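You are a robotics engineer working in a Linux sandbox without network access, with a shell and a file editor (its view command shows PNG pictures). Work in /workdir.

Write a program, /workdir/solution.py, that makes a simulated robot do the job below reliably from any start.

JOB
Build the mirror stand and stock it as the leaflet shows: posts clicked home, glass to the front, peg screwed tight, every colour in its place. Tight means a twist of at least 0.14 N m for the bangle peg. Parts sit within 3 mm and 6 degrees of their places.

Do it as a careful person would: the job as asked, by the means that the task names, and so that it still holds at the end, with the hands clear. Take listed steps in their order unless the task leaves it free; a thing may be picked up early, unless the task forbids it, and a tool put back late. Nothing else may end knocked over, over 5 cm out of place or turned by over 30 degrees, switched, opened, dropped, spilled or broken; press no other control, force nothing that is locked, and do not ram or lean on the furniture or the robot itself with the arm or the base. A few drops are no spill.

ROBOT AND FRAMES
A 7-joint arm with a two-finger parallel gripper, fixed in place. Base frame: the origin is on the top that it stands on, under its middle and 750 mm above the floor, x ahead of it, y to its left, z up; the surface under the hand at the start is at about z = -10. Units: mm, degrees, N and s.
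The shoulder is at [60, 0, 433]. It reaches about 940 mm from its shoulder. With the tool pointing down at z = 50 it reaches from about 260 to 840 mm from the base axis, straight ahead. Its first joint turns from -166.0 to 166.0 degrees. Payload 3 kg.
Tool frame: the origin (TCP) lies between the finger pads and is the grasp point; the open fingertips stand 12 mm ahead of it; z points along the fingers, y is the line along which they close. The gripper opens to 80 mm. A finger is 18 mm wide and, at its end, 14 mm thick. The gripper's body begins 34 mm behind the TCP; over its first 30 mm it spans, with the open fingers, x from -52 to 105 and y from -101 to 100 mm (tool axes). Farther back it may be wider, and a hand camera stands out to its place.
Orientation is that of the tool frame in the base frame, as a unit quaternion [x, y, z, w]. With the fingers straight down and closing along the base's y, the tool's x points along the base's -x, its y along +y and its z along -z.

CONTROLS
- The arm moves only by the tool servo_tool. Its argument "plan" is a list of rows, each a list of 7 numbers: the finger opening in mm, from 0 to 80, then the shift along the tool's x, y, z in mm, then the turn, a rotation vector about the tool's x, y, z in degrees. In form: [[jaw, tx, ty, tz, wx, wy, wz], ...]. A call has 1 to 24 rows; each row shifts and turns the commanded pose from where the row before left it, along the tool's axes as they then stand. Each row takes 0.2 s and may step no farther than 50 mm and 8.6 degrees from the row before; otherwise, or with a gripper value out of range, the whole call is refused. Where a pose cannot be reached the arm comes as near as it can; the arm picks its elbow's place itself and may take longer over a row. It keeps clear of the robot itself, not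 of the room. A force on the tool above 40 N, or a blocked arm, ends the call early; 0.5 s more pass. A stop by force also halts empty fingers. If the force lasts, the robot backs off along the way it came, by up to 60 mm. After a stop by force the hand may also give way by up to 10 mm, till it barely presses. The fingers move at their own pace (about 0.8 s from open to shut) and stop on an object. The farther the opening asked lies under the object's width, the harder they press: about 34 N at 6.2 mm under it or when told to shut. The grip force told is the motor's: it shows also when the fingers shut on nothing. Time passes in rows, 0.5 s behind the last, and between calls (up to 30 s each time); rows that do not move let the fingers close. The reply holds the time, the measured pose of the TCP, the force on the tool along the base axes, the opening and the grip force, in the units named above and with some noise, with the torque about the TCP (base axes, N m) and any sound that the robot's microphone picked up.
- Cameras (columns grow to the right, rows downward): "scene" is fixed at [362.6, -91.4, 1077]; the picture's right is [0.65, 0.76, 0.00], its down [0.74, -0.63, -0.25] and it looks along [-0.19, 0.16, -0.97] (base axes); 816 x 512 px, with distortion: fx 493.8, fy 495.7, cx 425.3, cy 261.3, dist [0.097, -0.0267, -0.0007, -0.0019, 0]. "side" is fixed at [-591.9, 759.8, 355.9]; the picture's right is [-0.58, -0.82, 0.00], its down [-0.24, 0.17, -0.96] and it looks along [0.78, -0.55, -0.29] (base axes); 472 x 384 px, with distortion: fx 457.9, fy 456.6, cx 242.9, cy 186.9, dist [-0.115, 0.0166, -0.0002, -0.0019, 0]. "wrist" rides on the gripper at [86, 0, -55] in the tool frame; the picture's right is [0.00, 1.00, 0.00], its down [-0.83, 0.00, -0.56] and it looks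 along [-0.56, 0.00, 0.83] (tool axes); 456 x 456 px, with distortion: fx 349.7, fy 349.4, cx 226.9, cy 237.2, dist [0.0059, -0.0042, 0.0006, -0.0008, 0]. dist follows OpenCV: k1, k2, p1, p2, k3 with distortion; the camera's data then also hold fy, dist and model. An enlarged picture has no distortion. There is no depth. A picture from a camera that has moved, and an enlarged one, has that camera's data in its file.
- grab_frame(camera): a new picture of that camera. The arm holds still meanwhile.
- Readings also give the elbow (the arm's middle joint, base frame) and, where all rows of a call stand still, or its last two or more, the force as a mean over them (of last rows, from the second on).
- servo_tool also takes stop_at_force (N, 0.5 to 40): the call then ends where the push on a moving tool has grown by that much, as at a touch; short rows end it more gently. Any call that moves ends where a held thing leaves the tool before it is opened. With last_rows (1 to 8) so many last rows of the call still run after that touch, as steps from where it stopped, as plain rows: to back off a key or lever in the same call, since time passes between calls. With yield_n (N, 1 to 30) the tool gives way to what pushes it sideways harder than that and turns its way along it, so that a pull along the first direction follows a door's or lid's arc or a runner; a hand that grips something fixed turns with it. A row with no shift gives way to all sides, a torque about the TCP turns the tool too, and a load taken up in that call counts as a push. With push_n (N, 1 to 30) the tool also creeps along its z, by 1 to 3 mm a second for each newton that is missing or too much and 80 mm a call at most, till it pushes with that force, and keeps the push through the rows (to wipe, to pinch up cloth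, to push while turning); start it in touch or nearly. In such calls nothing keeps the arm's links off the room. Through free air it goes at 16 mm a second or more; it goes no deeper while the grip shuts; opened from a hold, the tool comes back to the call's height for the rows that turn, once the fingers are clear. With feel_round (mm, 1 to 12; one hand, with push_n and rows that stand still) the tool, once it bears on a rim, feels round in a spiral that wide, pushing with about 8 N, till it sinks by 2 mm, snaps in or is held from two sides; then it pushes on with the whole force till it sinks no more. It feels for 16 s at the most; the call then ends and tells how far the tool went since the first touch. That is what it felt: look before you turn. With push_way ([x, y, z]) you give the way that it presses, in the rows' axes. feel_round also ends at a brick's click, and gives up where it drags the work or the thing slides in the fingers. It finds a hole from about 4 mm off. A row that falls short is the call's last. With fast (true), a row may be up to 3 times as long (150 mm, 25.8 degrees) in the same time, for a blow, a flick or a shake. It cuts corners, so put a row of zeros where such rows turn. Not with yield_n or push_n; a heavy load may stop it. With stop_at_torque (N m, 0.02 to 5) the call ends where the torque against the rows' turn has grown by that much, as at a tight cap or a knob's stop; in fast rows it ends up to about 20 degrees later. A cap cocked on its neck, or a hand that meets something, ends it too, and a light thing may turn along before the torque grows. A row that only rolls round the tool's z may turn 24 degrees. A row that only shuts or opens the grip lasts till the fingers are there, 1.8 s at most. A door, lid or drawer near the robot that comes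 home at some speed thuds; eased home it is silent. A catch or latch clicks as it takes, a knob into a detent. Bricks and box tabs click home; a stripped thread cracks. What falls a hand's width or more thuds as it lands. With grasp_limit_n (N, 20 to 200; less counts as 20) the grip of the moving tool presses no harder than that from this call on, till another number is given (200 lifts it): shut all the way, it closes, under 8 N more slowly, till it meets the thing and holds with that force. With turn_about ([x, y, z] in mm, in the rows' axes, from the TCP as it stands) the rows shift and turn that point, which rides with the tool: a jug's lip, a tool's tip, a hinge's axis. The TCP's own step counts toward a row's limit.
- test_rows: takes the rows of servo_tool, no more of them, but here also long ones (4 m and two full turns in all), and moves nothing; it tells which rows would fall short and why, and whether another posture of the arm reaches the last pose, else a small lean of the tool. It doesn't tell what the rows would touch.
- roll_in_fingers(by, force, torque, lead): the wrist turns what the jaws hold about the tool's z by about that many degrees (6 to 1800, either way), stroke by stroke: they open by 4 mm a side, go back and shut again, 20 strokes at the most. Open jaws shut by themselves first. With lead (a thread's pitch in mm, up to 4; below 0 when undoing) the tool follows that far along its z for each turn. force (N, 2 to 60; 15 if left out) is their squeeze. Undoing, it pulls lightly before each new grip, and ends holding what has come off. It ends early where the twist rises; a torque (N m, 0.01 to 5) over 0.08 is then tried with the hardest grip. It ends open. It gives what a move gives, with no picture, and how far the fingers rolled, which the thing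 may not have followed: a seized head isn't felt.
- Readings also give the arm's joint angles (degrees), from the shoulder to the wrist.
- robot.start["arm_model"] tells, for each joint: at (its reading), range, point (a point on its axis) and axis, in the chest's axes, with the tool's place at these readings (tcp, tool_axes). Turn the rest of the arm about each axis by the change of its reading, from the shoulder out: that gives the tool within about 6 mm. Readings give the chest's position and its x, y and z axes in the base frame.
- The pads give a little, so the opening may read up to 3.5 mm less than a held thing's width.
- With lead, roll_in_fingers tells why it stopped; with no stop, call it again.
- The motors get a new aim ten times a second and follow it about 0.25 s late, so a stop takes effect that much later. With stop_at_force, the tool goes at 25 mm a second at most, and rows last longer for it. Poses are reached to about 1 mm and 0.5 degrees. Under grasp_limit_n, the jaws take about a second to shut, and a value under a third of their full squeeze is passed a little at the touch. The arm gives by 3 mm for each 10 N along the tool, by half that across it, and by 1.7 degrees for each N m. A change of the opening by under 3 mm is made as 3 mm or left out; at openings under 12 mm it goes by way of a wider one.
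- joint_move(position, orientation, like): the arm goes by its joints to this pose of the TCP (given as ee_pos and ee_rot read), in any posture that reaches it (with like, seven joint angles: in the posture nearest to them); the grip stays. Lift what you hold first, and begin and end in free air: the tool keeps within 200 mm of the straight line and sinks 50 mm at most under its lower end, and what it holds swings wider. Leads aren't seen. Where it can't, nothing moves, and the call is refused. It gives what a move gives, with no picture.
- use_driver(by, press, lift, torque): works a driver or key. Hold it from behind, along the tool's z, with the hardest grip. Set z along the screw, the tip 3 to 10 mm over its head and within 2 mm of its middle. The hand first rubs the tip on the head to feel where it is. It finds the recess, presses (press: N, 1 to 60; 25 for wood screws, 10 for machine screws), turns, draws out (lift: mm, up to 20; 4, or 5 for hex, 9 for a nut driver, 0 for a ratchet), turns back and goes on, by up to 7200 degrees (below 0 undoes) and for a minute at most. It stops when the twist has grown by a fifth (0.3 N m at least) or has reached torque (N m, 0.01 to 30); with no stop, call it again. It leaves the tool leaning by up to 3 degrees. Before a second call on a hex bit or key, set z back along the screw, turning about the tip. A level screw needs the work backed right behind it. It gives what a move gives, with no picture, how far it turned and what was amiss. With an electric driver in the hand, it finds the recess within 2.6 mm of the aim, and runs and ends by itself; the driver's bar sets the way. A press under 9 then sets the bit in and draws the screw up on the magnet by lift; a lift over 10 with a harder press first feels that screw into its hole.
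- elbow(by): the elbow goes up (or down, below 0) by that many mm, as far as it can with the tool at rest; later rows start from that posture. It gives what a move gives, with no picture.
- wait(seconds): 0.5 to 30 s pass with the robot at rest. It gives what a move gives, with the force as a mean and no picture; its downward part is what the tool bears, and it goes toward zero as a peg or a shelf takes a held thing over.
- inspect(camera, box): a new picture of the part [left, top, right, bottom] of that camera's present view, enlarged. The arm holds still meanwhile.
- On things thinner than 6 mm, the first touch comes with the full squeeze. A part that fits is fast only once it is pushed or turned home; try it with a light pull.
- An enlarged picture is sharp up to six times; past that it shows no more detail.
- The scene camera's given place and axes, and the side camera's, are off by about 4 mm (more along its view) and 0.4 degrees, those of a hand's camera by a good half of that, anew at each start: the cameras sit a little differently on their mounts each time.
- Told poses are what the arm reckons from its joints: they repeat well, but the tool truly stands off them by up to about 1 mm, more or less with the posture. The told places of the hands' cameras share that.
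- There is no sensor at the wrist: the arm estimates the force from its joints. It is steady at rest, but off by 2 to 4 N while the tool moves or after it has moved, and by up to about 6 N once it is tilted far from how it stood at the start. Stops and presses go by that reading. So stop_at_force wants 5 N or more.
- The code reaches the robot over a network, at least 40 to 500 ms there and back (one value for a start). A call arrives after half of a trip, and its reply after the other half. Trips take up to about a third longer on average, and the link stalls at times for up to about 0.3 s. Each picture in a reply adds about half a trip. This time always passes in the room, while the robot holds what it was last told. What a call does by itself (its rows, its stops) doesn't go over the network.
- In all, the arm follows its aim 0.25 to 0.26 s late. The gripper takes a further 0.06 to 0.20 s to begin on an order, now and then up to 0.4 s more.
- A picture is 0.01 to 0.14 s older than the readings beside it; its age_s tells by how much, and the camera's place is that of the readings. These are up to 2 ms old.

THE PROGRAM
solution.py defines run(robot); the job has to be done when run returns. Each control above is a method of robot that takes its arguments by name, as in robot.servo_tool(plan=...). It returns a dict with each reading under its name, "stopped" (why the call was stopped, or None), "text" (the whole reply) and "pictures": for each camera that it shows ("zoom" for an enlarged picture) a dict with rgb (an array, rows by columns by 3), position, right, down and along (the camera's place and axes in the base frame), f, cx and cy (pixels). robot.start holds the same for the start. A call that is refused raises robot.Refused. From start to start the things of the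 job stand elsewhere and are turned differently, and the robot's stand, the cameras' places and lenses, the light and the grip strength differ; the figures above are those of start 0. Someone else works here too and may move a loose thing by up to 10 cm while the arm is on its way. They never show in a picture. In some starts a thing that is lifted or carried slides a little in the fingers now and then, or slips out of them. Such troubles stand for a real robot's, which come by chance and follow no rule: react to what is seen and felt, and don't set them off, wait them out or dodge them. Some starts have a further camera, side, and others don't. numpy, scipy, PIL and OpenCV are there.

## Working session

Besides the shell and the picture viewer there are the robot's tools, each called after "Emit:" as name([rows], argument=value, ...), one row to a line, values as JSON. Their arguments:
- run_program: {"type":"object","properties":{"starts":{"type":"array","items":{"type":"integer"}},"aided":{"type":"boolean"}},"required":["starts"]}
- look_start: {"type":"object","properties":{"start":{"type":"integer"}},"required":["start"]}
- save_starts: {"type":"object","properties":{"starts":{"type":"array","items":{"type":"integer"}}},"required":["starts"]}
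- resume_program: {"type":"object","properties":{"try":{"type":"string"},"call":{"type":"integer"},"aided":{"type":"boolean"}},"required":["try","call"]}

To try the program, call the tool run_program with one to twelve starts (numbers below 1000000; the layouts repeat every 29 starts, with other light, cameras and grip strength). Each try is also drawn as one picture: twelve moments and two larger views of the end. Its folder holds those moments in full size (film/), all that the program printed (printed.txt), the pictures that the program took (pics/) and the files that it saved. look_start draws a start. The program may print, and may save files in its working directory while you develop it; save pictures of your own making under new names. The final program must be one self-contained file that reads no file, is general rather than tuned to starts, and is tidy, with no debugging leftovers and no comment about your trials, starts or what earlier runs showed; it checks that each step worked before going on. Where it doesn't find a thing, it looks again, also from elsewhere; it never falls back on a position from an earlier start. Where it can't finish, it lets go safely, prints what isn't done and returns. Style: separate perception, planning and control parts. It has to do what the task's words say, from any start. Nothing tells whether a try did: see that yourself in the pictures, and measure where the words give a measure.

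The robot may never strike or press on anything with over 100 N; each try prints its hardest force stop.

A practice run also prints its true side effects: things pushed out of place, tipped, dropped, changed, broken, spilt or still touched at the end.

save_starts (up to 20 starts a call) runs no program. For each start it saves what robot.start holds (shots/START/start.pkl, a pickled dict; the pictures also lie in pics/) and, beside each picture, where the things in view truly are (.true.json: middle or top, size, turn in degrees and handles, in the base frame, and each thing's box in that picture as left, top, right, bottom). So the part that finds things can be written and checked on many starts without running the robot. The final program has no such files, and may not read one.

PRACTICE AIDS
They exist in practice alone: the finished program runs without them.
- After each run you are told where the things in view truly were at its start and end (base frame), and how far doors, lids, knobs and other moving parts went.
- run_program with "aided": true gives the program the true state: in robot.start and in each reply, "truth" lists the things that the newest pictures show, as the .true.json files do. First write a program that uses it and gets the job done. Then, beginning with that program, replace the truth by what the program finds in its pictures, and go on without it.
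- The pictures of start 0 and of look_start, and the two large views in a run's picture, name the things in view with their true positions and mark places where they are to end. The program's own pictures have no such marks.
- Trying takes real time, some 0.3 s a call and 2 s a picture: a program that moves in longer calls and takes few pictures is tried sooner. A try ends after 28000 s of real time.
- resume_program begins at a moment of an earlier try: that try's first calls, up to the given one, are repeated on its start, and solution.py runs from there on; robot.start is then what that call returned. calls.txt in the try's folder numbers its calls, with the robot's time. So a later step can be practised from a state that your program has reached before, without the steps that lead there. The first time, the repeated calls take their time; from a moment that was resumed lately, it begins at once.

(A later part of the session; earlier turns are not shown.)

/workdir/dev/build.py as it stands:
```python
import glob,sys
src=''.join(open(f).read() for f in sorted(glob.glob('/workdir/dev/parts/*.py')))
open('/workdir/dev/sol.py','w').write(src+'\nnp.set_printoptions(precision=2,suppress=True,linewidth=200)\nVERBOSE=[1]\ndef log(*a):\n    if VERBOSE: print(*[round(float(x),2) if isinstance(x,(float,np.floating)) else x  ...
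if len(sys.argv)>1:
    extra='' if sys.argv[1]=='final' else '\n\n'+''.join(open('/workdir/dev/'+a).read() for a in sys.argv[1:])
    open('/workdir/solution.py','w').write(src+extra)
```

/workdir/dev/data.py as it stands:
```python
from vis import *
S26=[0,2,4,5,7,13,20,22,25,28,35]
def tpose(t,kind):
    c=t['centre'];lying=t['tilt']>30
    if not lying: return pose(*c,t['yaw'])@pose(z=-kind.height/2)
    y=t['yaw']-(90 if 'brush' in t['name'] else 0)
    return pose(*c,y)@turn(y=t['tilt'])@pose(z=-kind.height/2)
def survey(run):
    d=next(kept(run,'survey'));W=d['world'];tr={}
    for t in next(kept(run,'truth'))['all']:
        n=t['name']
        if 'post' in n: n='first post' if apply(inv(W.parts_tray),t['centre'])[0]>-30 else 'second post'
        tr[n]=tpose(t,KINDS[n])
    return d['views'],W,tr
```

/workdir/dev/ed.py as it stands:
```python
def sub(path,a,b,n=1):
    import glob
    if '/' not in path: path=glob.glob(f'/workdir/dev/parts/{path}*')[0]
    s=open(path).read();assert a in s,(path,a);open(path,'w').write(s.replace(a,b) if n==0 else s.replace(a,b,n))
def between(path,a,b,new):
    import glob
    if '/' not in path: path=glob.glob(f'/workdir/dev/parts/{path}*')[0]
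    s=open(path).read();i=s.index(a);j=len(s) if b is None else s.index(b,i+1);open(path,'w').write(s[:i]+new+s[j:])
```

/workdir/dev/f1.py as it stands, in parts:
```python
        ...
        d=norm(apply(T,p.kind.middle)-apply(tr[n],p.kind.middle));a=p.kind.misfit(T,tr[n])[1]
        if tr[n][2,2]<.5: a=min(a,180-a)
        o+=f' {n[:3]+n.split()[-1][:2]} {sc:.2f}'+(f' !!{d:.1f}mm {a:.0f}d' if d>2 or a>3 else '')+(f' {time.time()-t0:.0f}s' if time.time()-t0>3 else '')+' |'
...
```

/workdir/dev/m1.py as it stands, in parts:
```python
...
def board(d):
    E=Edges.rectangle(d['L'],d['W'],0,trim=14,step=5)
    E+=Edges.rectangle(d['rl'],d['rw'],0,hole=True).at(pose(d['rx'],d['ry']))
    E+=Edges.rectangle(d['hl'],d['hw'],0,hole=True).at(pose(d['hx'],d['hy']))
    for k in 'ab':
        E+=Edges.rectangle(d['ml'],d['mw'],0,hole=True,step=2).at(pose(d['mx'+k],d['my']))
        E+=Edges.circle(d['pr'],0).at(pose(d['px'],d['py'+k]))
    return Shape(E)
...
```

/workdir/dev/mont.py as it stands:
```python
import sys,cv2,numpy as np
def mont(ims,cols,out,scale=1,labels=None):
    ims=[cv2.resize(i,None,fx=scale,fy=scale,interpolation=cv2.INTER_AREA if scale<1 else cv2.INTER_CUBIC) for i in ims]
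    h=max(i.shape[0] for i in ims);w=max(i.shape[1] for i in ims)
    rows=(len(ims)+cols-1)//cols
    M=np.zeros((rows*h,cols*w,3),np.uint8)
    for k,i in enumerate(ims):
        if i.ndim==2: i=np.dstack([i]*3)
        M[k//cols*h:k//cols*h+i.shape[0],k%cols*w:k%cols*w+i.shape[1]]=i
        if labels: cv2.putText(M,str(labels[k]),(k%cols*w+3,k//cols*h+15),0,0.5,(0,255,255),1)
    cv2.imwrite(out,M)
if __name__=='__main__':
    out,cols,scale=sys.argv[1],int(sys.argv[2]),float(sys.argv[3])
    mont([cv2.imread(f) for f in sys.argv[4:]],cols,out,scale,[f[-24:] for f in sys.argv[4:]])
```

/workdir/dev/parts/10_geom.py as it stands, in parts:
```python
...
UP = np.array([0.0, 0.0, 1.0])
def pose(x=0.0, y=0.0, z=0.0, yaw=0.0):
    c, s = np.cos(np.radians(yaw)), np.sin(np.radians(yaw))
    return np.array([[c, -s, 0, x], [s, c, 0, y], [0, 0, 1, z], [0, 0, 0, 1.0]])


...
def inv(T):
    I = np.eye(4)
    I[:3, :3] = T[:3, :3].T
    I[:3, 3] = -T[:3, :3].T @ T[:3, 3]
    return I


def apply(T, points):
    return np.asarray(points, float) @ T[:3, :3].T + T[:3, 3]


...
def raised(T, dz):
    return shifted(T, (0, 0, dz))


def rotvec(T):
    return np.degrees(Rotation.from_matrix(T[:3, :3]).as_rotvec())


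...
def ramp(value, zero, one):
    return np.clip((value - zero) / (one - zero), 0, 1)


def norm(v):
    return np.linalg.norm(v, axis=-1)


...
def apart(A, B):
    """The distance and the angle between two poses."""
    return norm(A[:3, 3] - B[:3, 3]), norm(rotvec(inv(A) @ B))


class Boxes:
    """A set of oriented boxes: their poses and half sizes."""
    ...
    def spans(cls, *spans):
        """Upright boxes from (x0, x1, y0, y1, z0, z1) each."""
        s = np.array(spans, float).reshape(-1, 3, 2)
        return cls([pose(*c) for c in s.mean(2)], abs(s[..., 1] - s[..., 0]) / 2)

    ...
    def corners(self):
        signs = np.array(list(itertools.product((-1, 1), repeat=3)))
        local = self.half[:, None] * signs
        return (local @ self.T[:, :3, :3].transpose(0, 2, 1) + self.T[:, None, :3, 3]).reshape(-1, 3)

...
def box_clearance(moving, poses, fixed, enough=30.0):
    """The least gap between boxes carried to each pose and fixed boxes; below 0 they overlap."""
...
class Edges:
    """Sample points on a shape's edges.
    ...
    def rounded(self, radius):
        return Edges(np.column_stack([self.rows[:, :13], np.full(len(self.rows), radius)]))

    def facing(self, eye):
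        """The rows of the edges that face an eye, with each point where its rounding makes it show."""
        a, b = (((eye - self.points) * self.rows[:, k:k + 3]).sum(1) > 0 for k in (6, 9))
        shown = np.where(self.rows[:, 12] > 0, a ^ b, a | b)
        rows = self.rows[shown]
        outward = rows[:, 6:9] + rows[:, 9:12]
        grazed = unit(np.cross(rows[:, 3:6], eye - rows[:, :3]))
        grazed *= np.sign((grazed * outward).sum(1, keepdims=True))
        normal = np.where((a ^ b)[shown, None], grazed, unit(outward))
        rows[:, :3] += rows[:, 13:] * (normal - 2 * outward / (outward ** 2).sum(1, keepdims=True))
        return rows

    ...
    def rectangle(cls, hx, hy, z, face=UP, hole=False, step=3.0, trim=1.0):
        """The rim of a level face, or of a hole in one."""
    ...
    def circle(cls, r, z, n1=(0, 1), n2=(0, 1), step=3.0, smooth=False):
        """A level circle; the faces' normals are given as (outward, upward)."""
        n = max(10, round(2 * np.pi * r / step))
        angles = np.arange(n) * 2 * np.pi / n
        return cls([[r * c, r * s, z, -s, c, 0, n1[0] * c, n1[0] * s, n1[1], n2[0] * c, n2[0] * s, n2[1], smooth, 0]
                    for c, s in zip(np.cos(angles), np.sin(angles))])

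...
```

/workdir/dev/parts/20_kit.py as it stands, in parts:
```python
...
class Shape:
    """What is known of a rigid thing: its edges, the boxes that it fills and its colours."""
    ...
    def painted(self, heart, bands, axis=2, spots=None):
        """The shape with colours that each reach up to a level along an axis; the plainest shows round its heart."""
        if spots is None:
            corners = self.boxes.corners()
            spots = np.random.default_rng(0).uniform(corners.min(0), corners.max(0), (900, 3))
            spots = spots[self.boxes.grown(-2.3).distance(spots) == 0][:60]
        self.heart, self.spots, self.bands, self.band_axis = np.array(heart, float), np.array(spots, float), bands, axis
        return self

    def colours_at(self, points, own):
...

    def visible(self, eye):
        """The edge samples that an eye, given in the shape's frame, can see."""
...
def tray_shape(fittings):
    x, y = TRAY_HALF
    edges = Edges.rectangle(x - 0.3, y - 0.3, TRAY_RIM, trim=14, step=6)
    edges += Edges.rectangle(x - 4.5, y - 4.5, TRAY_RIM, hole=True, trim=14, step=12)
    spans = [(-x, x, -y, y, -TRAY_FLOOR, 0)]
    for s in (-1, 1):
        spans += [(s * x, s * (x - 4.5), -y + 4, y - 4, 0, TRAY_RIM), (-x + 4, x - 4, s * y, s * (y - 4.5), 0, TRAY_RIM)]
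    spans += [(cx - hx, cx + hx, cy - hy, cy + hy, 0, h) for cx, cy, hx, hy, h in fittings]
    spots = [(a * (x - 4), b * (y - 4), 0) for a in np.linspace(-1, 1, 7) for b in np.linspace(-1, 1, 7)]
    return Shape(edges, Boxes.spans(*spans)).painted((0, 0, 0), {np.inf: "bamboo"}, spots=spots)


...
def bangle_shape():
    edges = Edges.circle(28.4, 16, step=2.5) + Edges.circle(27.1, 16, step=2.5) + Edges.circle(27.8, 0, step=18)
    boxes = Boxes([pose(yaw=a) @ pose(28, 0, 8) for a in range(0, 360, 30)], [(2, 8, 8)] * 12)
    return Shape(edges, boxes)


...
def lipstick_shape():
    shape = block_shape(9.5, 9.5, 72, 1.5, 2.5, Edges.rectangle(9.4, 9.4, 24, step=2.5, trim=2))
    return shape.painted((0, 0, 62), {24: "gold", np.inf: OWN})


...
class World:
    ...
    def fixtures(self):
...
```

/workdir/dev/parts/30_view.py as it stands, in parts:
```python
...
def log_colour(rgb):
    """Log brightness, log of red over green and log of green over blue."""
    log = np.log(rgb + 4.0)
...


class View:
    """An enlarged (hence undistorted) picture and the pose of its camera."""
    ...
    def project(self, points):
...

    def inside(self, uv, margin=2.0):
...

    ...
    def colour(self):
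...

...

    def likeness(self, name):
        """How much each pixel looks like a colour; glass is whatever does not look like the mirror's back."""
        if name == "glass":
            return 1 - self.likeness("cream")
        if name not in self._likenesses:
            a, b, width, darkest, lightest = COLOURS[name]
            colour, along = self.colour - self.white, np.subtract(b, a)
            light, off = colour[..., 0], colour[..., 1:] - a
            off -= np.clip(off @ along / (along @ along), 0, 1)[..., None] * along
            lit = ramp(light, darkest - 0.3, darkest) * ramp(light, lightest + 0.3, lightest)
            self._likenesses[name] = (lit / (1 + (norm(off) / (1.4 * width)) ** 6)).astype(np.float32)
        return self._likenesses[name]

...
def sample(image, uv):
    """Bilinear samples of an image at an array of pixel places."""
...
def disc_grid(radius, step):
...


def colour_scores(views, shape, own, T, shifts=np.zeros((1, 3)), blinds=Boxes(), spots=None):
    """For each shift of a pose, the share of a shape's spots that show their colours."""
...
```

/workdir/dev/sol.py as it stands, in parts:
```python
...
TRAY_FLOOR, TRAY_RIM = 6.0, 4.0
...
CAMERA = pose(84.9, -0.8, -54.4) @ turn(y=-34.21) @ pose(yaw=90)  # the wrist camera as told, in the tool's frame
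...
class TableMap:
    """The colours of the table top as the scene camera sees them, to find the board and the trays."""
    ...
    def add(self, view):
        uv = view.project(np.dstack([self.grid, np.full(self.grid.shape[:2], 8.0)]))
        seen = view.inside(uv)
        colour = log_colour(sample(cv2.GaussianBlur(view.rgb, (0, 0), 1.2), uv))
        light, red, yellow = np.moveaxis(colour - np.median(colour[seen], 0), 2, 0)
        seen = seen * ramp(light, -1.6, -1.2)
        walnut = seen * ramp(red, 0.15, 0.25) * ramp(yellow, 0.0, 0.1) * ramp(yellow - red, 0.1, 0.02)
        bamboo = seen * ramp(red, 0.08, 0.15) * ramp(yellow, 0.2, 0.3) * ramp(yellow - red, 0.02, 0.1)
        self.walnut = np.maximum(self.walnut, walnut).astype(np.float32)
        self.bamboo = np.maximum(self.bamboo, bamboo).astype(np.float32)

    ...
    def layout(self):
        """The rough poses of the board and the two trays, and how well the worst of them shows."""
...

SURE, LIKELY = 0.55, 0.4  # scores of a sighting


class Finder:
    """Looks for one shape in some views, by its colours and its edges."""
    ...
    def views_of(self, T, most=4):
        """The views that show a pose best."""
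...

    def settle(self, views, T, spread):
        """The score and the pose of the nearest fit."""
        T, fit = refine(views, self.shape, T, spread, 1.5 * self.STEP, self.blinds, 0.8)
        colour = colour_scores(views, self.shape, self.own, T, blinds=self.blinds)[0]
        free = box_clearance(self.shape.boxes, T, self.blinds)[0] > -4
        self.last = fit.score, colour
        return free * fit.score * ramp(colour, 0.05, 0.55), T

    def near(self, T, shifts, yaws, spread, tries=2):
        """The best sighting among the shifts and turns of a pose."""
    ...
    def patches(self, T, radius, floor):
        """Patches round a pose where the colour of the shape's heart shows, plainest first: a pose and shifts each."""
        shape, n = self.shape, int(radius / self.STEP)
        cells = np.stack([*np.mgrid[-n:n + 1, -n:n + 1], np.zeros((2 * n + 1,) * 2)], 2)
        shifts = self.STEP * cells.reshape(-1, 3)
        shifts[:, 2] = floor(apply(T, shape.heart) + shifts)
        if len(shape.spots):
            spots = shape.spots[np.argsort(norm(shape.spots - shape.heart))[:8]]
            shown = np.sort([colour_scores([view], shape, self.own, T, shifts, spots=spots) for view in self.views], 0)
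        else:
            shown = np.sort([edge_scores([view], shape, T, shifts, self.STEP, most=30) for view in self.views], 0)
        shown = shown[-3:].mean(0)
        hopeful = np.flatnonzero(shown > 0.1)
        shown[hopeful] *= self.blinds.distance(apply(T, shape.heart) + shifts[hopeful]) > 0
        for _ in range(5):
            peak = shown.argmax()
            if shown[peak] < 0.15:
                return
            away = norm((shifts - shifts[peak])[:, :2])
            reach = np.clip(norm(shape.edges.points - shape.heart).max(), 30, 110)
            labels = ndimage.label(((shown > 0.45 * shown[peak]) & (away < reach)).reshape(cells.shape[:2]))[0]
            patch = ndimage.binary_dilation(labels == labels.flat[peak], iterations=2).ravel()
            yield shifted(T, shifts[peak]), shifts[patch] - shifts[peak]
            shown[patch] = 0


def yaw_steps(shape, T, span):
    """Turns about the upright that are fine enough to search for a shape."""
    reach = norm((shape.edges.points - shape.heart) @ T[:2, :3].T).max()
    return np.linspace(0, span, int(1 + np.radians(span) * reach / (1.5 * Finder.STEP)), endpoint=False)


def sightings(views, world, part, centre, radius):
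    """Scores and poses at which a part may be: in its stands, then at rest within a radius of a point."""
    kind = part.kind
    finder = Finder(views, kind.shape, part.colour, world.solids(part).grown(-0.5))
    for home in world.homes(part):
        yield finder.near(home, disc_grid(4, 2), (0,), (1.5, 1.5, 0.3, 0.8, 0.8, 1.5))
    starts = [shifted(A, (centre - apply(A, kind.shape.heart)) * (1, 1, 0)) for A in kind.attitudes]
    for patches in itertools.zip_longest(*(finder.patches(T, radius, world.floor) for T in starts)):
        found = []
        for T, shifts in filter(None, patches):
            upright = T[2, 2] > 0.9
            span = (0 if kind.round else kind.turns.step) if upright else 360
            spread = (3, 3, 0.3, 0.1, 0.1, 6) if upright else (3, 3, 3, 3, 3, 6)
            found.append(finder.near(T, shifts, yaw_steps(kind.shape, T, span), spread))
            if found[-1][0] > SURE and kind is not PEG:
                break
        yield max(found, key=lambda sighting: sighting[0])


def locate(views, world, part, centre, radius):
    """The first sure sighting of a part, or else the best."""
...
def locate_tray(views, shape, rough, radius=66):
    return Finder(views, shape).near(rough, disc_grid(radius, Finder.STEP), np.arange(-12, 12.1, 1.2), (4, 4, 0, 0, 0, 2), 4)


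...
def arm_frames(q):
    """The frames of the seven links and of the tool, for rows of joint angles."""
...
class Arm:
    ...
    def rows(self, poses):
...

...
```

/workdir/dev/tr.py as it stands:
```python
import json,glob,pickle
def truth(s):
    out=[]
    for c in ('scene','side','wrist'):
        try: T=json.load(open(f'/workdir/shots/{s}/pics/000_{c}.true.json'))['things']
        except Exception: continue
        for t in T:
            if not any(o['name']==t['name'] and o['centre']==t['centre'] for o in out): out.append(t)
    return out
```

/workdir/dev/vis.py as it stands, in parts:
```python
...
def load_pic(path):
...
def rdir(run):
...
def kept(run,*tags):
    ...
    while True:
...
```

View /tmp/a.png

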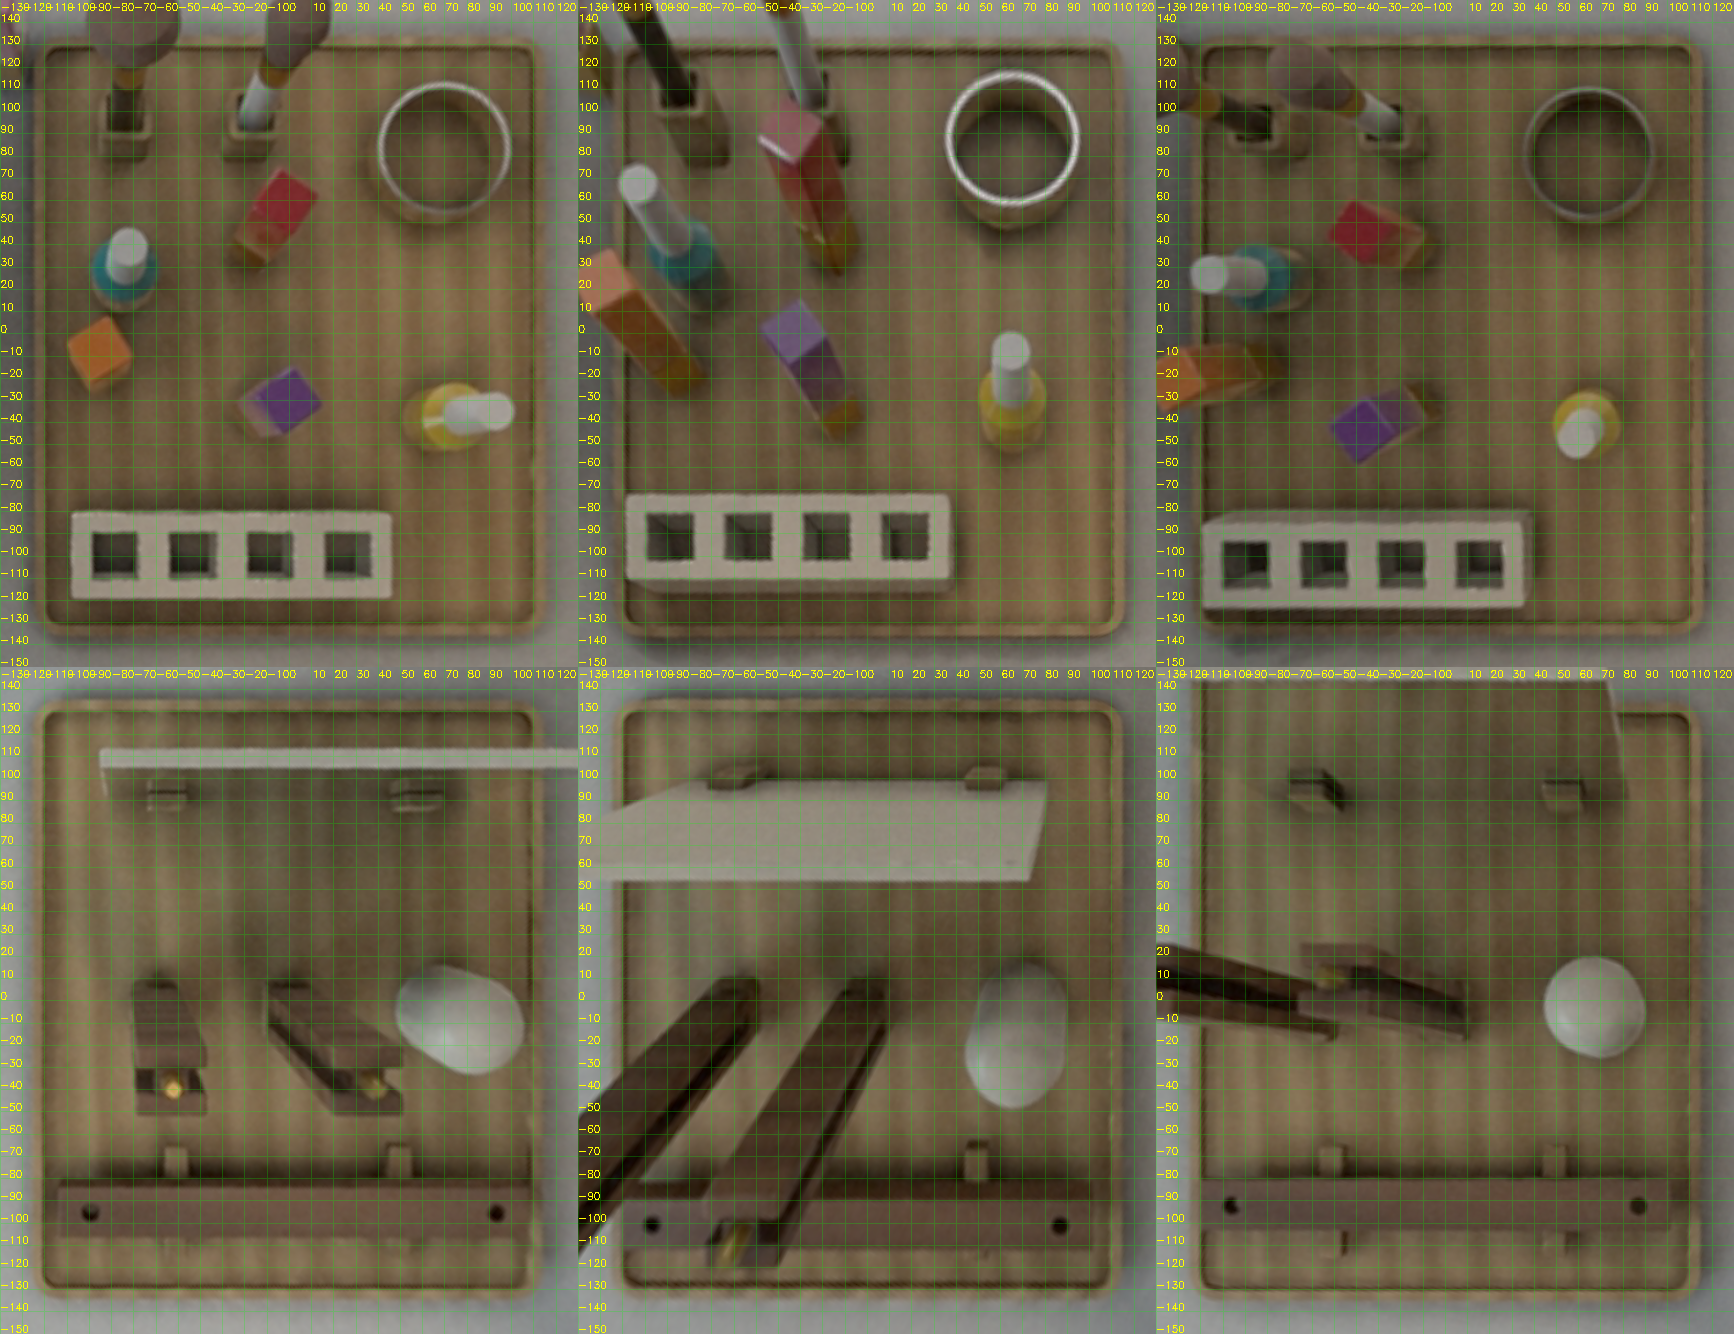

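```bash
cd /workdir/dev && python3 - <<'EOF'
from ed import *
sub('20','''    edges = Edges.rectangle(x - 0.3, y - 0.3, TRAY_RIM, trim=14, step=6)
    edges += Edges.rectangle(x - 4.5, y - 4.5, TRAY_RIM, hole=True, trim=14, step=12)
''','''    edges = Edges.rectangle(x, y, TRAY_RIM, trim=14, step=6) + Edges.rectangle(x, y, -TRAY_FLOOR, -UP, trim=14, step=6)
''')
sub('20','return Shape(edges, Boxes.spans(*spans)).painted((0, 0, 0)','return Shape(edges.outline(), Boxes.spans(*spans)).painted((0, 0, 0)')
sub('10','''    def facing(self, eye):''','''    def outline(self):
        return Edges(np.column_stack([self.rows[:, :12], np.ones(len(self.rows)), self.rows[:, 13]]))

    def facing(self, eye):''')
sub('30','''    def likeness(self, name):''','''    def without_shading(self):
        """The same picture with edges only where the hue changes."""
        view = copy.copy(self)
        view.log, view._edge_maps = np.ascontiguousarray(self.colour[..., 1:]), {}
        return view

    def likeness(self, name):''')
sub('34','    return Finder(views, shape).near(rough, disc_grid(radius, Finder.STEP), np.arange(-12, 12.1, 1.2), (4, 4, 0, 0, 0, 2), 4)','''    finder = Finder([view.without_shading() for view in views], shape)
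    return finder.near(rough, disc_grid(radius, Finder.STEP), np.arange(-12, 12.1, 1.2), (4, 4, 0, 0, 0, 2), 3)''')
sub('34','''            spots = shape.spots[np.argsort(norm(shape.spots - shape.heart))[:8]]
            shown = np.sort([colour_scores([view], shape, self.own, T, shifts, spots=spots) for view in self.views], 0)
''','''            colour = shape.colours_at(shape.heart[None], self.own)[0]
            spots = shape.spots[np.argsort(abs(norm(shape.spots - shape.heart) - 11))[:8]]
            points = apply(T, spots) + shifts[:, None]
            pixels = [(view, view.project(points)) for view in self.views]
            shown = np.sort([(sample(view.likeness(colour), uv) * view.inside(uv)).mean(1) for view, uv in pixels], 0)
''')
sub('/workdir/dev/f1.py',"        if tr[n][2,2]<.5: a","        if n=='bangle': o+=str((inv(tr[n])@T)[:2,3])\n        if tr[n][2,2]<.5: a")
EOF
python3 build.py; (python3 f1.py 0 2 4 13 20 35 > /tmp/o1 2>&1 & python3 f1.py 22 5 7 25 28 > /tmp/o2 2>&1; wait; cat /tmp/o1 /tmp/o2)
```

```text
== 0 leaflet 0.78 [-17.88 149.14] 0.6 stock 0.73 [-20.34  90.88] -0.1 parts 0.69 [-0.36 94.49] 0.2 3s
 firpo 0.75 | secpo 0.75 | mirmi 0.66 | topra 0.77 | banpe 0.88 | bruho 0.81 | lipra 0.87 | redli 0.70 !!1.2mm 4d | pinli 0.54 | orali 0.77 | purli 0.78 | teapo 0.80 | yelpo 0.77 |[0.32 1.28] banba 0.76 | blabr 0.71 | whibr 0.71 |
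== 2 leaflet 0.84 [  1.64 162.  ] 0.4 stock 0.73 [-20.    89.88] -0.2 parts 0.60 [ 1.16 95.81] -0.5 2s
 firpo 0.65 | secpo 0.62 | mirmi 0.71 | topra 0.73 | banpe 0.77 | bruho 0.76 | lipra 0.84 | redli 0.74 | pinli 0.78 | orali 0.77 | purli 0.75 | teapo 0.72 | yelpo 0.75 |[0.73 2.91] banba 0.76 !!3.1mm 0d | blabr 0.81 8s | whibr 0.70 |
== 4 leaflet 0.82 [-15.54 161.88] -0.6 stock 0.69 [-19.34  88.5 ] 0.1 parts 0.72 [ 1.36 94.7 ] 0.3 3s
 firpo 0.75 | secpo 0.79 | mirmi 0.70 !!2.3mm 0d | topra 0.80 | banpe 0.93 | bruho 0.78 | lipra 0.84 | redli 0.75 | pinli 0.79 !!2.0mm 0d | orali 0.80 | purli 0.78 !!2.1mm 2d | teapo 0.75 | yelpo 0.77 |[-0.16 -1.01] banba 0.73 | blabr 0.79 !!4.7mm 3d | whibr 0.67 |
== 13 leaflet 0.77 [-91.21 155.48] 1.7 stock 0.78 [-20.24  89.85] 0.3 parts 0.66 [-0.82 93.82] 0.4 3s
 firpo 0.72 | secpo 0.75 | mirmi 0.77 | topra 0.73 | banpe 0.88 | bruho 0.78 | lipra 0.86 | redli 0.70 | pinli 0.81 | orali 0.76 !!1.6mm 6d | purli 0.76 | teapo 0.77 | yelpo 0.80 |[-1.4  -0.14] banba 0.70 | blabr 0.75 | whibr 0.72 |
== 20 leaflet 0.80 [117.46 163.93] -0.0 stock 0.67 [-20.5   90.67] 0.0 parts 0.63 [-0.99 95.17] -0.2 2s
 firpo 0.72 | secpo 0.79 | mirmi 0.64 | topra 0.72 | banpe 0.85 | bruho 0.72 | lipra 0.81 | redli 0.72 | pinli 0.78 | orali 0.37 !!1.2mm 5d | purli 0.75 !!0.7mm 4d | teapo 0.72 | yelpo 0.76 |[1.78 1.02] banba 0.73 !!2.1mm 0d | blabr 0.79 !!2.6mm 1d 3s | whibr 0.66 |
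== 35 leaflet 0.78 [-40.7  138.68] -2.0 stock 0.76 [-19.93  90.52] 0.4 parts 0.75 [-0.93 94.3 ] -0.1 2s
 firpo 0.76 | secpo 0.79 | mirmi 0.72 | topra 0.84 10s | banpe 0.92 | bruho 0.78 | lipra 0.83 | redli 0.76 | pinli 0.79 | orali 0.73 | purli 0.75 | teapo 0.76 | yelpo 0.82 |[ 0.48 -1.52] banba 0.74 | blabr 0.76 !!1.8mm 11d 4s | whibr 0.71 |
== 22 leaflet 0.81 [-73.96 133.69] -5.7 stock 0.67 [-20.23  90.27] -0.3 parts 0.68 [-0.59 95.44] 0.3 3s
 firpo 0.77 | secpo 0.74 | mirmi 0.78 | topra 0.77 | banpe 0.87 | bruho 0.81 | lipra 0.90 | redli 0.69 !!0.8mm 5d | pinli 0.78 | orali 0.59 !!0.6mm 4d | purli 0.73 | teapo 0.77 | yelpo 0.83 |[ 0.4  -2.24] banba 0.74 !!2.3mm 0d | blabr 0.83 8s | whibr 0.67 |
== 5 leaflet 0.78 [  1.26 162.42] 0.3 stock 0.60 [-21.11  89.18] 0.4 parts 0.70 [ 1.77 94.52] -0.4 2s
 firpo 0.75 | secpo 0.72 | mirmi 0.60 | topra 0.71 | banpe 0.83 | bruho 0.67 | lipra 0.75 | redli 0.65 !!1.2mm 8d | pinli 0.67 | orali 0.62 | purli 0.64 | teapo 0.66 | yelpo 0.65 |[2.16 2.58] banba 0.71 !!3.4mm 0d | blabr 0.72 !!3.6mm 2d 10s | whibr 0.56 !!2.8mm 1d |
== 7 leaflet 0.77 [ 12.81 151.68] 1.3 stock 0.73 [-20.38  89.47] 0.1 parts 0.66 [-0.18 94.26] -0.5 2s
 firpo 0.69 | secpo 0.73 | mirmi 0.61 | topra 0.57 !!6.6mm 1d 8s | banpe 0.87 | bruho 0.71 | lipra 0.78 | redli 0.63 !!0.6mm 10d | pinli 0.70 | orali 0.48 !!0.9mm 4d | purli 0.67 !!0.8mm 4d | teapo 0.77 | yelpo 0.77 |[ 2.52 -0.  ] banba 0.69 !!2.5mm 0d | blabr 0.74 !!3.1mm 2d 5s | whibr 0.67 |
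== 25 leaflet 0.74 [  0.44 160.8 ] 0.3 stock 0.69 [-18.94  91.1 ] -0.1 parts 0.67 [-0.93 95.2 ] 0.4 2s
 firpo 0.68 | secpo 0.71 | mirmi 0.63 | topra 0.74 | banpe 0.82 | bruho 0.65 | lipra 0.78 | redli 0.73 | pinli 0.78 | orali 0.74 | purli 0.73 | teapo 0.72 | yelpo 0.74 |[ 1.1 -3.6] banba 0.69 !!3.8mm 0d | blabr 0.77 !!2.0mm 3d 7s | whibr 0.65 |
== 28 leaflet 0.84 [ 36.07 156.73] -1.7 stock 0.72 [-20.3   90.16] -0.2 parts 0.69 [-0.07 94.86] -0.1 2s
 firpo 0.76 | secpo 0.77 | mirmi 0.64 | topra 0.80 | banpe 0.90 | bruho 0.84 | lipra 0.87 | redli 0.77 !!0.8mm 4d | pinli 0.80 | orali 0.79 | purli 0.80 !!0.7mm 3d | teapo 0.79 | yelpo 0.84 |[0.67 2.86] banba 0.77 !!3.0mm 0d | blabr 0.74 11s | whibr 0.71 |
```

```bash
cd /workdir/dev && cat >> data.py <<'EOF'
def crop(v,items,c,r,size=300):
    uv=v.project(c);h=r*v.f/norm(c-v.eye);s=size/(2*h)
    im=cv2.warpAffine(np.ascontiguousarray(255*(v.rgb[...,::-1]/255)**.8).astype(np.uint8),np.array([[s,0,size/2-uv[0]*s],[0,s,size/2-uv[1]*s]]),(size,size),flags=cv2.INTER_CUBIC)
    for (shape,T),col in zip(items,((0,255,0),(0,0,255))):
        for u in (v.project(apply(T,shape.visible(apply(inv(T),v.eye))[:,:3]))-uv)*s+size/2:
            if abs(u).max()<3000: cv2.circle(im,(int(u[0]*16),int(u[1]*16)),12,col,-1,cv2.LINE_AA,4)
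    return im
EOF
cat > f2.py <<'EOF'
from data import *
import sys
ims=[]
for a in sys.argv[1:]:
    s,n=a.split(':');V,W,tr=survey(s if '.' in s else f'26.{s}');p=next(p for k,p in W.parts.items() if k==n or (n!='bangle' and k.startswith(n)))
    sc,T=locate(V,W,p,tr[p.name][:3,3],100);print(a,sc,T[:3,3]-tr[p.name][:3,3],rotvec(T@inv(tr[p.name])),tr[p.name][2,3]-W.table)
    vs=Finder(V,p.kind.shape).views_of(T)
    ims+=[crop(v,[(p.kind.shape,T),(p.kind.shape,tr[p.name])],apply(T,p.kind.middle),1.3*norm(p.kind.shape.edges.points-p.kind.middle).max(),340) for v in (vs*4)[:4]]
mont(ims,4,'/tmp/a.png')
EOF
python3 f2.py 25:bangle 20:orange 7:top 7:red
```

```text
25:bangle 0.7319622231754908 [1.37 0.64 0.52] [-0.    0.   38.99] 5.603940517416444
20:orange 0.37197030693653155 [-0.6  -1.08 -0.18] [  0.     0.01 -95.2 ] -0.03632824767383269
7:top 0.5687713250886618 [ 0.31 -1.51 -6.55] [-0.   -0.   -0.91] 6.908993030379802
7:red 0.6334726590776127 [-0.06 -0.66 -0.27] [-0.01 -0.01 91.03] 5.908993030379802
```

View /tmp/a.png

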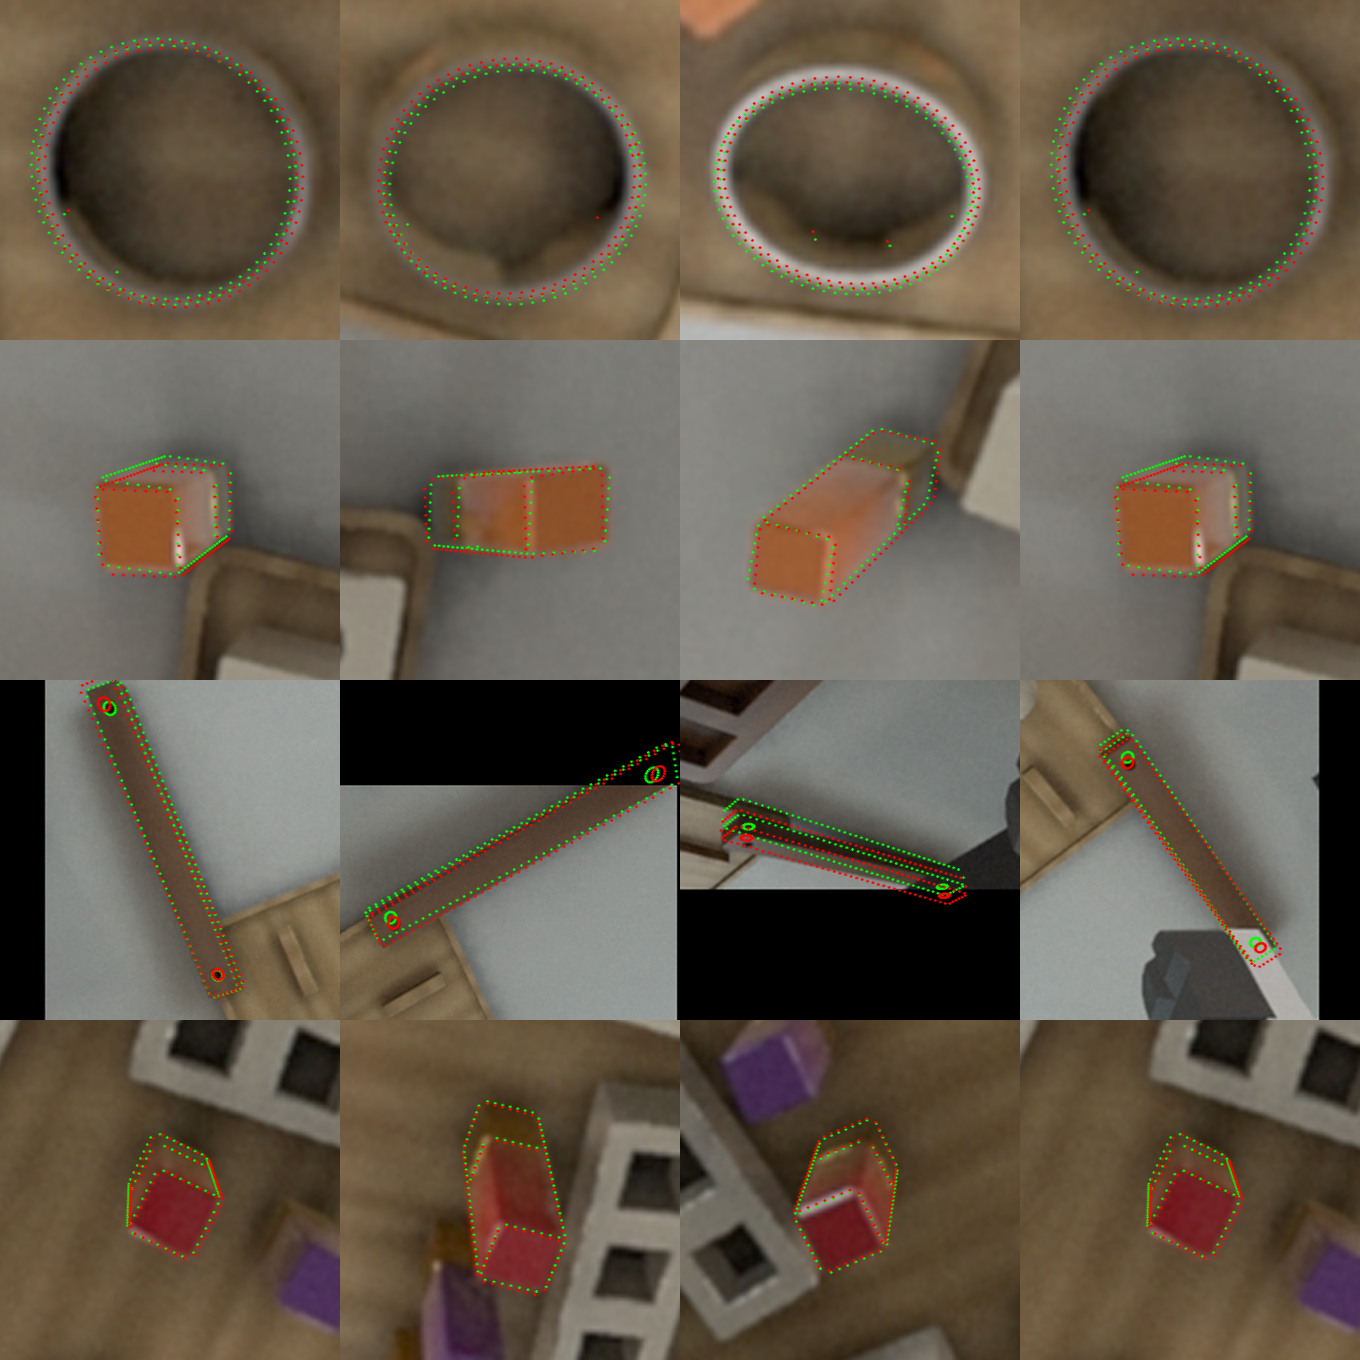

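```bash
cd /workdir/dev && python3 - <<'EOF'
from vis import *
for q in ([0,-25,0,140,0,65,0],[0,-25,0,130,0,35,0],[0,-25,0,130,0,35,-180],[0,-10,0,105,0,48,-180],[0,-10,0,100,0,115,0],[0,0,0,85,0,120,0]):
    T=arm_frames(np.array(q,float))[0,7];C=T@CAMERA;print(q,T[:3,3],T[:3,2],C[:3,3],C[:3,2])
for r in (25,):
  for d in kept(r,'check','held'):
    if d['name'] in('bangle','white blusher brush'): print(d['n'],d['tag'],d['name'])
EOF
cat shapefit.py ov.py; python3 -c "
import pickle
for s in range(0,40,3):
    d=pickle.load(open(f'/workdir/shots/{s}/start.pkl','rb'));print(d['joint angles'],d['ee_pos'])"
```

```text
[0, -25, 0, 140, 0, 65, 0] [472.11  -0.   459.74] [ 0. -0. -1.] [387.21  -0.8  514.14] [ 0.56 -0.   -0.83]
[0, -25, 0, 130, 0, 35, 0] [593.96  -0.   632.56] [ 0.64 -0.   -0.77] [493.96  -0.8  619.66] [ 0.96 -0.   -0.27]
[0, -25, 0, 130, 0, 35, -180] [593.96  -0.   632.56] [ 0.64 -0.   -0.77] [624.03   0.8  728.8 ] [ 0.1  -0.   -0.99]
[0, -10, 0, 105, 0, 48, -180] [670.96  -0.   694.89] [ 0.6 -0.  -0.8] [706.02   0.8  789.43] [ 0.05 -0.   -1.  ]
[0, -10, 0, 100, 0, 115, 0] [462.65  -0.   616.23] [-0.42 -0.   -0.91] [408.69  -0.8  701.41] [ 0.16 -0.   -0.99]
[0, 0, 0, 85, 0, 120, 0] [510.12  -0.   639.86] [-0.42 -0.   -0.91] [456.17  -0.8  725.04] [ 0.16 -0.   -0.99]
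513 check white blusher brush
528 held white blusher brush
532 held white blusher brush
535 held white blusher brush
548 check white blusher brush
552 check white blusher brush
556 check white blusher brush
568 check white blusher brush
from vis import *
def shapefit(make,p0,steps,items,rounds=3,finest=.2,out=None):
    "items: [views,T,spread,blinds]"
    p=dict(p0)
    def ev(p,upd=False):
        sh=make(**p);r=[refine(v,sh,T,sp,1.6,b,finest) for v,T,sp,b in items]
        if upd:
            for T,f in r: print(' ',round(f.score,2),f.x)
            if out: mont([draw(it[0][0],[(sh,T)],1.4) for it,(T,f) in zip(items,r)][:6],3,out)
        return np.mean([f.score for _,f in r])
    best=ev(p);print('start',round(best,3))
    for k in range(rounds):
        for n,s in steps.items():
            for sg in (1,-1):
                moved=False
                while True:
                    q=dict(p);q[n]=round(p[n]+sg*s/2**k,3);e=ev(q)
                    if e>best+1e-4: best,p,moved=e,q,True
                    else: break
                if moved: break
        print(round(best,3),p)
    ev(p,True);return p
import sys
from vis import *
S=float(__import__('os').environ.get('S',.9));ns=list(map(int,sys.argv[2:]));ims=[];lab=[]
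for d in kept(sys.argv[1],'check','held','seat'):
    if d['n'] in ns:
        sh=d['shape'] if d['tag']=='seat' else KINDS[d['name']].shape
        v=d['view'];F=v.tool if d['tag']=='held' else np.eye(4)
        v.rgb=255*(v.rgb/255)**.8
        im=draw(v,[(sh,F@d['T'])],S);i0=draw(v,[(sh,F@d['T0'])],S)
        m=(i0[...,1].astype(int)-i0[...,0]>120)&(i0[...,2]<90);im[m]=(0,0,255)
        ims.append(im);lab.append(f"{d['tag']} {d['n']}")
mont(ims,min(4,len(ims)),'/tmp/a.png',1,lab)
[76.3, -6.8, 7.2, 153.5, 1.6, 33.4, 82.2] [107.9, 409.2, 274.0]
[39.8, -3.5, -42.6, 151.5, -4.5, 31.2, 1.1] [484.5, -16.2, 259.1]
[26.7, 11.8, 0.1, 136.5, 0.0, 31.7, 26.8] [511.5, 227.3, 235.3]
[18.9, -6.4, -25.6, 149.3, -4.6, 36.6, -2.9] [490.3, -46.6, 289.1]
[-31.2, -8.8, -1.8, 148.2, -0.4, 40.5, -32.7] [423.9, -236.1, 312.9]
[-23.0, -0.3, -0.9, 149.0, 0.0, 31.3, -23.9] [461.5, -177.8, 257.4]
[9.5, 1.8, 1.1, 138.3, 0.1, 39.9, 10.4] [541.8, 90.5, 298.0]
[-56.7, 2.2, -0.5, 147.0, 0.0, 30.8, -57.2] [303.6, -377.8, 250.6]
[2.0, -10.1, 2.3, 149.7, 0.6, 40.3, 3.8] [484.2, 31.7, 312.2]
[71.3, 6.6, -0.1, 142.7, 0.0, 30.7, 71.2] [212.6, 448.1, 242.6]
[33.8, -0.7, 0.4, 149.9, 0.0, 30.9, 34.2] [419.6, 243.6, 255.8]
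[19.4, 1.0, 0.1, 148.0, 0.0, 30.9, 19.5] [478.6, 148.5, 253.5]
[42.2, -4.2, 3.6, 154.0, 0.5, 30.2, 45.3] [347.7, 294.7, 256.5]
[51.4, 0.7, 0.4, 147.7, 0.0, 31.6, 51.8] [335.6, 350.2, 257.2]
```

```bash
cd /workdir/dev && python3 - <<'EOF'
from ed import *
sub('20','''    edges = Edges.circle(28.4, 16, step=2.5) + Edges.circle(27.1, 16, step=2.5) + Edges.circle(27.8, 0, step=18)
''','''    edges = Edges.circle(27, 16, step=2.5) + Edges.circle(30, 16, n2=(1, 0), step=2.5).rounded(1.4)
''')
sub('20','''            spots = np.random.default_rng(0).uniform(corners.min(0), corners.max(0), (900, 3))
''','''            spots = np.random.default_rng(0).uniform(corners.min(0), corners.max(0), (900, 3))
            spots[::3] = heart + 9 * np.random.default_rng(0).uniform(-1, 1, (300, 3))
''')
sub('20','shape.painted((0, 0, 62), {24: "gold"','shape.painted((0, 0, 64), {24: "gold"')
sub('34','ramp(colour, 0.05, 0.55)','ramp(colour, 0.05, 0.45)')
sub('34','        self.last = fit.score, colour\n','')
sub('34','int(1 + np.radians(span) * reach / (1.5 * Finder.STEP))','int(1 + np.radians(span) * max(reach, 35) / (1.5 * Finder.STEP))')
between('34','            spread = (3, 3, 0.3, 0.1, 0.1, 6) if','            if found[-1][0] > SURE and','''            score, T = finder.near(T, shifts, yaw_steps(kind.shape, T, span), LEVEL if upright else TILTED)
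            if score and upright and box_clearance(kind.shape.boxes, T, world.fixtures())[0] < -2.5:
                score, T = finder.settle(finder.views_of(T) or views, raised(T, 4), TILTED)
            found.append((score, T))
''')
sub('34','SURE, LIKELY = 0.55, 0.4  # scores of a sighting\n','SURE, LIKELY = 0.55, 0.42  # scores of a sighting\nLEVEL, TILTED = (3, 3, 0.3, 0.1, 0.1, 6), (3, 3, 3, 3, 3, 6)  # how far a first guess may be off\n')
sub('32','''        seen = view.inside(uv)
        colour = log_colour(sample(cv2.GaussianBlur(view.rgb, (0, 0), 1.2), uv))
        light, red, yellow = np.moveaxis(colour - np.median(colour[seen], 0), 2, 0)
        seen = seen * ramp(light, -1.6, -1.2)
''','''        light, red, yellow = np.moveaxis(sample(view.colour, uv) - view.white, 2, 0)
        seen = view.inside(uv) * ramp(light, -1.8, -1.4)
''')
EOF
python3 build.py; cat lay.py; ls ../runs/026_start34/pics; python3 - <<'EOF'
from data import *
for s in S26+[34]:
    t=TableMap();o=[]
    for f in sorted(glob.glob(rdir(f'26.{s}')+'/pics/*.png')):
        d=load_pic(f)
        if 'zoom' in f and d['rgb'].shape[0]!=d['rgb'].shape[1] and int(f.split('/')[-1][:3])<(12 if s==34 else 6):
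            t.add(View(d));P,sh=t.layout();o.append(round(sh,2))
    if s!=34:
        W=next(kept(f'26.{s}','survey'))['world'];print(s,np.array(o),[np.round(apart(a,b)).tolist() for a,b in zip(P,(W.board,W.parts_tray,W.stock_tray))])
    else: print(np.array(o))
EOF
```

```text
from vis import *
from tr import truth
def undist(p):
    K=np.array([[p['f'],0,p['cx']],[0,p['fy'],p['cy']],[0,0,1]]);K2=K.copy();K2[1,1]=p['f']
    return View({**p,'rgb':cv2.undistort(p['rgb'],K,np.array(p['dist']),None,K2)})
if __name__=='__main__':
  import os
  out={}
  for s in sorted(map(int,os.listdir('../shots'))):
    P=pickle.load(open(f'../shots/{s}/start.pkl','rb'))['pictures']
    m=TableMap();m.add(undist(P['scene']));poses,sh=m.layout();s0=sh
    if sh<.8: m.add(undist(P['side']));poses,sh=m.layout()
    mir=[t for t in truth(s) if t['name']=='mirror'][0]
    B=poses[0];out[s]=poses
    print(s,round(s0,2),round(sh,2),apply(inv(poses[1]),mir['centre'])[:2].round(),round(wrap(mir['yaw']-yaw_of(poses[1]))),[((inv(B)@T)[:2,3].round().tolist(),round(yaw_of(inv(B)@T))) for T in poses[1:]],inv(B)[:2,3].round(),round(yaw_of(B)))
  pickle.dump(out,open('lay.pkl','wb'))
000_scene.json
000_scene.png
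000_side.json
000_side.png
000_wrist.json
000_wrist.png
003_zoom.json
003_zoom.png
006_zoom.json
006_zoom.png
008_zoom.json
008_zoom.png
011_zoom.json
011_zoom.png
013_zoom.json
013_zoom.png
0 [0.62] [[7.0, 1.0], [11.0, 0.0], [12.0, 1.0]]
2 [0.65] [[9.0, 0.0], [9.0, 1.0], [14.0, 3.0]]
4 [0.81] [[13.0, 1.0], [24.0, 0.0], [12.0, 1.0]]
5 [0.53] [[10.0, 0.0], [12.0, 0.0], [2.0, 1.0]]
7 [0.62] [[6.0, 1.0], [7.0, 1.0], [14.0, 1.0]]
13 [0.] [[111.0, 71.0], [444.0, 111.0], [47.0, 88.0]]
20 [0.87] [[5.0, 0.0], [10.0, 2.0], [7.0, 1.0]]
22 [0.12] [[164.0, 9.0], [69.0, 3.0], [7.0, 3.0]]
25 [0.68] [[8.0, 1.0], [9.0, 0.0], [14.0, 1.0]]
28 [0.] [[11.0, 1.0], [158.0, 32.0], [6.0, 3.0]]
35 [0.85] [[8.0, 1.0], [10.0, 1.0], [10.0, 1.0]]
[0.09 0.14 0.29 0.3 ]
```

```bash
cd /workdir/dev && python3 - <<'EOF'
from data import *
from lay import undist
for s in S26:
    t=TableMap();o=[]
    for f in [f for f in sorted(glob.glob(rdir(f'26.{s}')+'/pics/*zoom.png'))][:2]:
        v=View(load_pic(f));t.add(v)
    P,sh=t.layout()
    W=next(kept(f'26.{s}','survey'))['world']
    def col(T,h): return np.median(sample(v.colour,v.project(apply(T,np.random.uniform(-1,1,(300,3))*h))),0)-v.white
    print(s,round(sh,2),[np.round(apart(a,b)).tolist() for a,b in zip(P,(W.board,W.parts_tray,W.stock_tray))],col(W.board,(160,70,0)),col(W.stock_tray,(110,130,0)),col(W.board@pose(0,0,-21),(600,250,0)))
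EOF
```

```text
0 0.63 [[7.0, 1.0], [11.0, 0.0], [12.0, 1.0]] [-1.    0.3   0.22] [-0.82  0.21  0.33] [-0.32  0.01  0.  ]
2 0.74 [[9.0, 0.0], [9.0, 1.0], [14.0, 3.0]] [-1.03  0.29  0.22] [-0.79  0.22  0.32] [-0.28 -0.   -0.  ]
4 0.85 [[13.0, 1.0], [24.0, 0.0], [12.0, 1.0]] [-0.9   0.29  0.21] [-0.69  0.23  0.34] [-0.24  0.01  0.01]
5 0.62 [[10.0, 0.0], [12.0, 0.0], [2.0, 1.0]] [-0.77  0.31  0.19] [-0.75  0.26  0.34] [-0.16  0.04  0.01]
7 0.74 [[6.0, 1.0], [7.0, 1.0], [14.0, 1.0]] [-1.27  0.25  0.22] [-0.98  0.17  0.32] [-0.53 -0.03 -0.01]
13 0.75 [[8.0, 1.0], [13.0, 3.0], [5.0, 0.0]] [-0.82  0.29  0.21] [-0.57  0.24  0.36] [-0.12  0.02  0.03]
20 0.88 [[5.0, 0.0], [10.0, 2.0], [7.0, 1.0]] [-0.94  0.3   0.25] [-0.68  0.22  0.36] [-0.26  0.01  0.02]
22 0.71 [[12.0, 1.0], [13.0, 1.0], [7.0, 3.0]] [-0.75  0.28  0.19] [-0.5   0.23  0.33] [-0.14  0.01  0.01]
25 0.72 [[8.0, 1.0], [6.0, 0.0], [14.0, 1.0]] [-0.93  0.31  0.23] [-0.68  0.25  0.36] [-0.27  0.02  0.01]
28 0.88 [[8.0, 1.0], [6.0, 0.0], [6.0, 3.0]] [-1.06  0.32  0.23] [-0.88  0.25  0.36] [-0.31  0.02  0.01]
35 0.86 [[8.0, 1.0], [10.0, 1.0], [10.0, 1.0]] [-1.23  0.35  0.31] [-0.95  0.26  0.4 ] [-0.41  0.05  0.06]
```

```bash
cd /workdir/dev && python3 ov.py 25 513 528 535 548 && cp /tmp/a.png /tmp/b.png && python3 f2.py 13:white 4:black 35:black && python3 -c "
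import cv2,numpy as np
a=cv2.imread('/tmp/a.png');b=cv2.imread('/tmp/b.png');b=cv2.resize(b,(a.shape[1],b.shape[0]*a.shape[1]//b.shape[1]));cv2.imwrite('/tmp/a.png',np.vstack([b,a]))"
```

```text
13:white 0.7211937617532294 [ 0.55 -0.    0.43] [ 0.06 -0.28 -0.48] 5.26384936484817
4:black 0.7874295447171198 [ 1.29  2.67 -6.83] [ 1.23  2.98 -0.14] 5.158998496973373
35:black 0.7645594804740337 [-87.58 -86.78  -1.72] [   1.64   -0.99 -176.01] 6.1304290863115956
```

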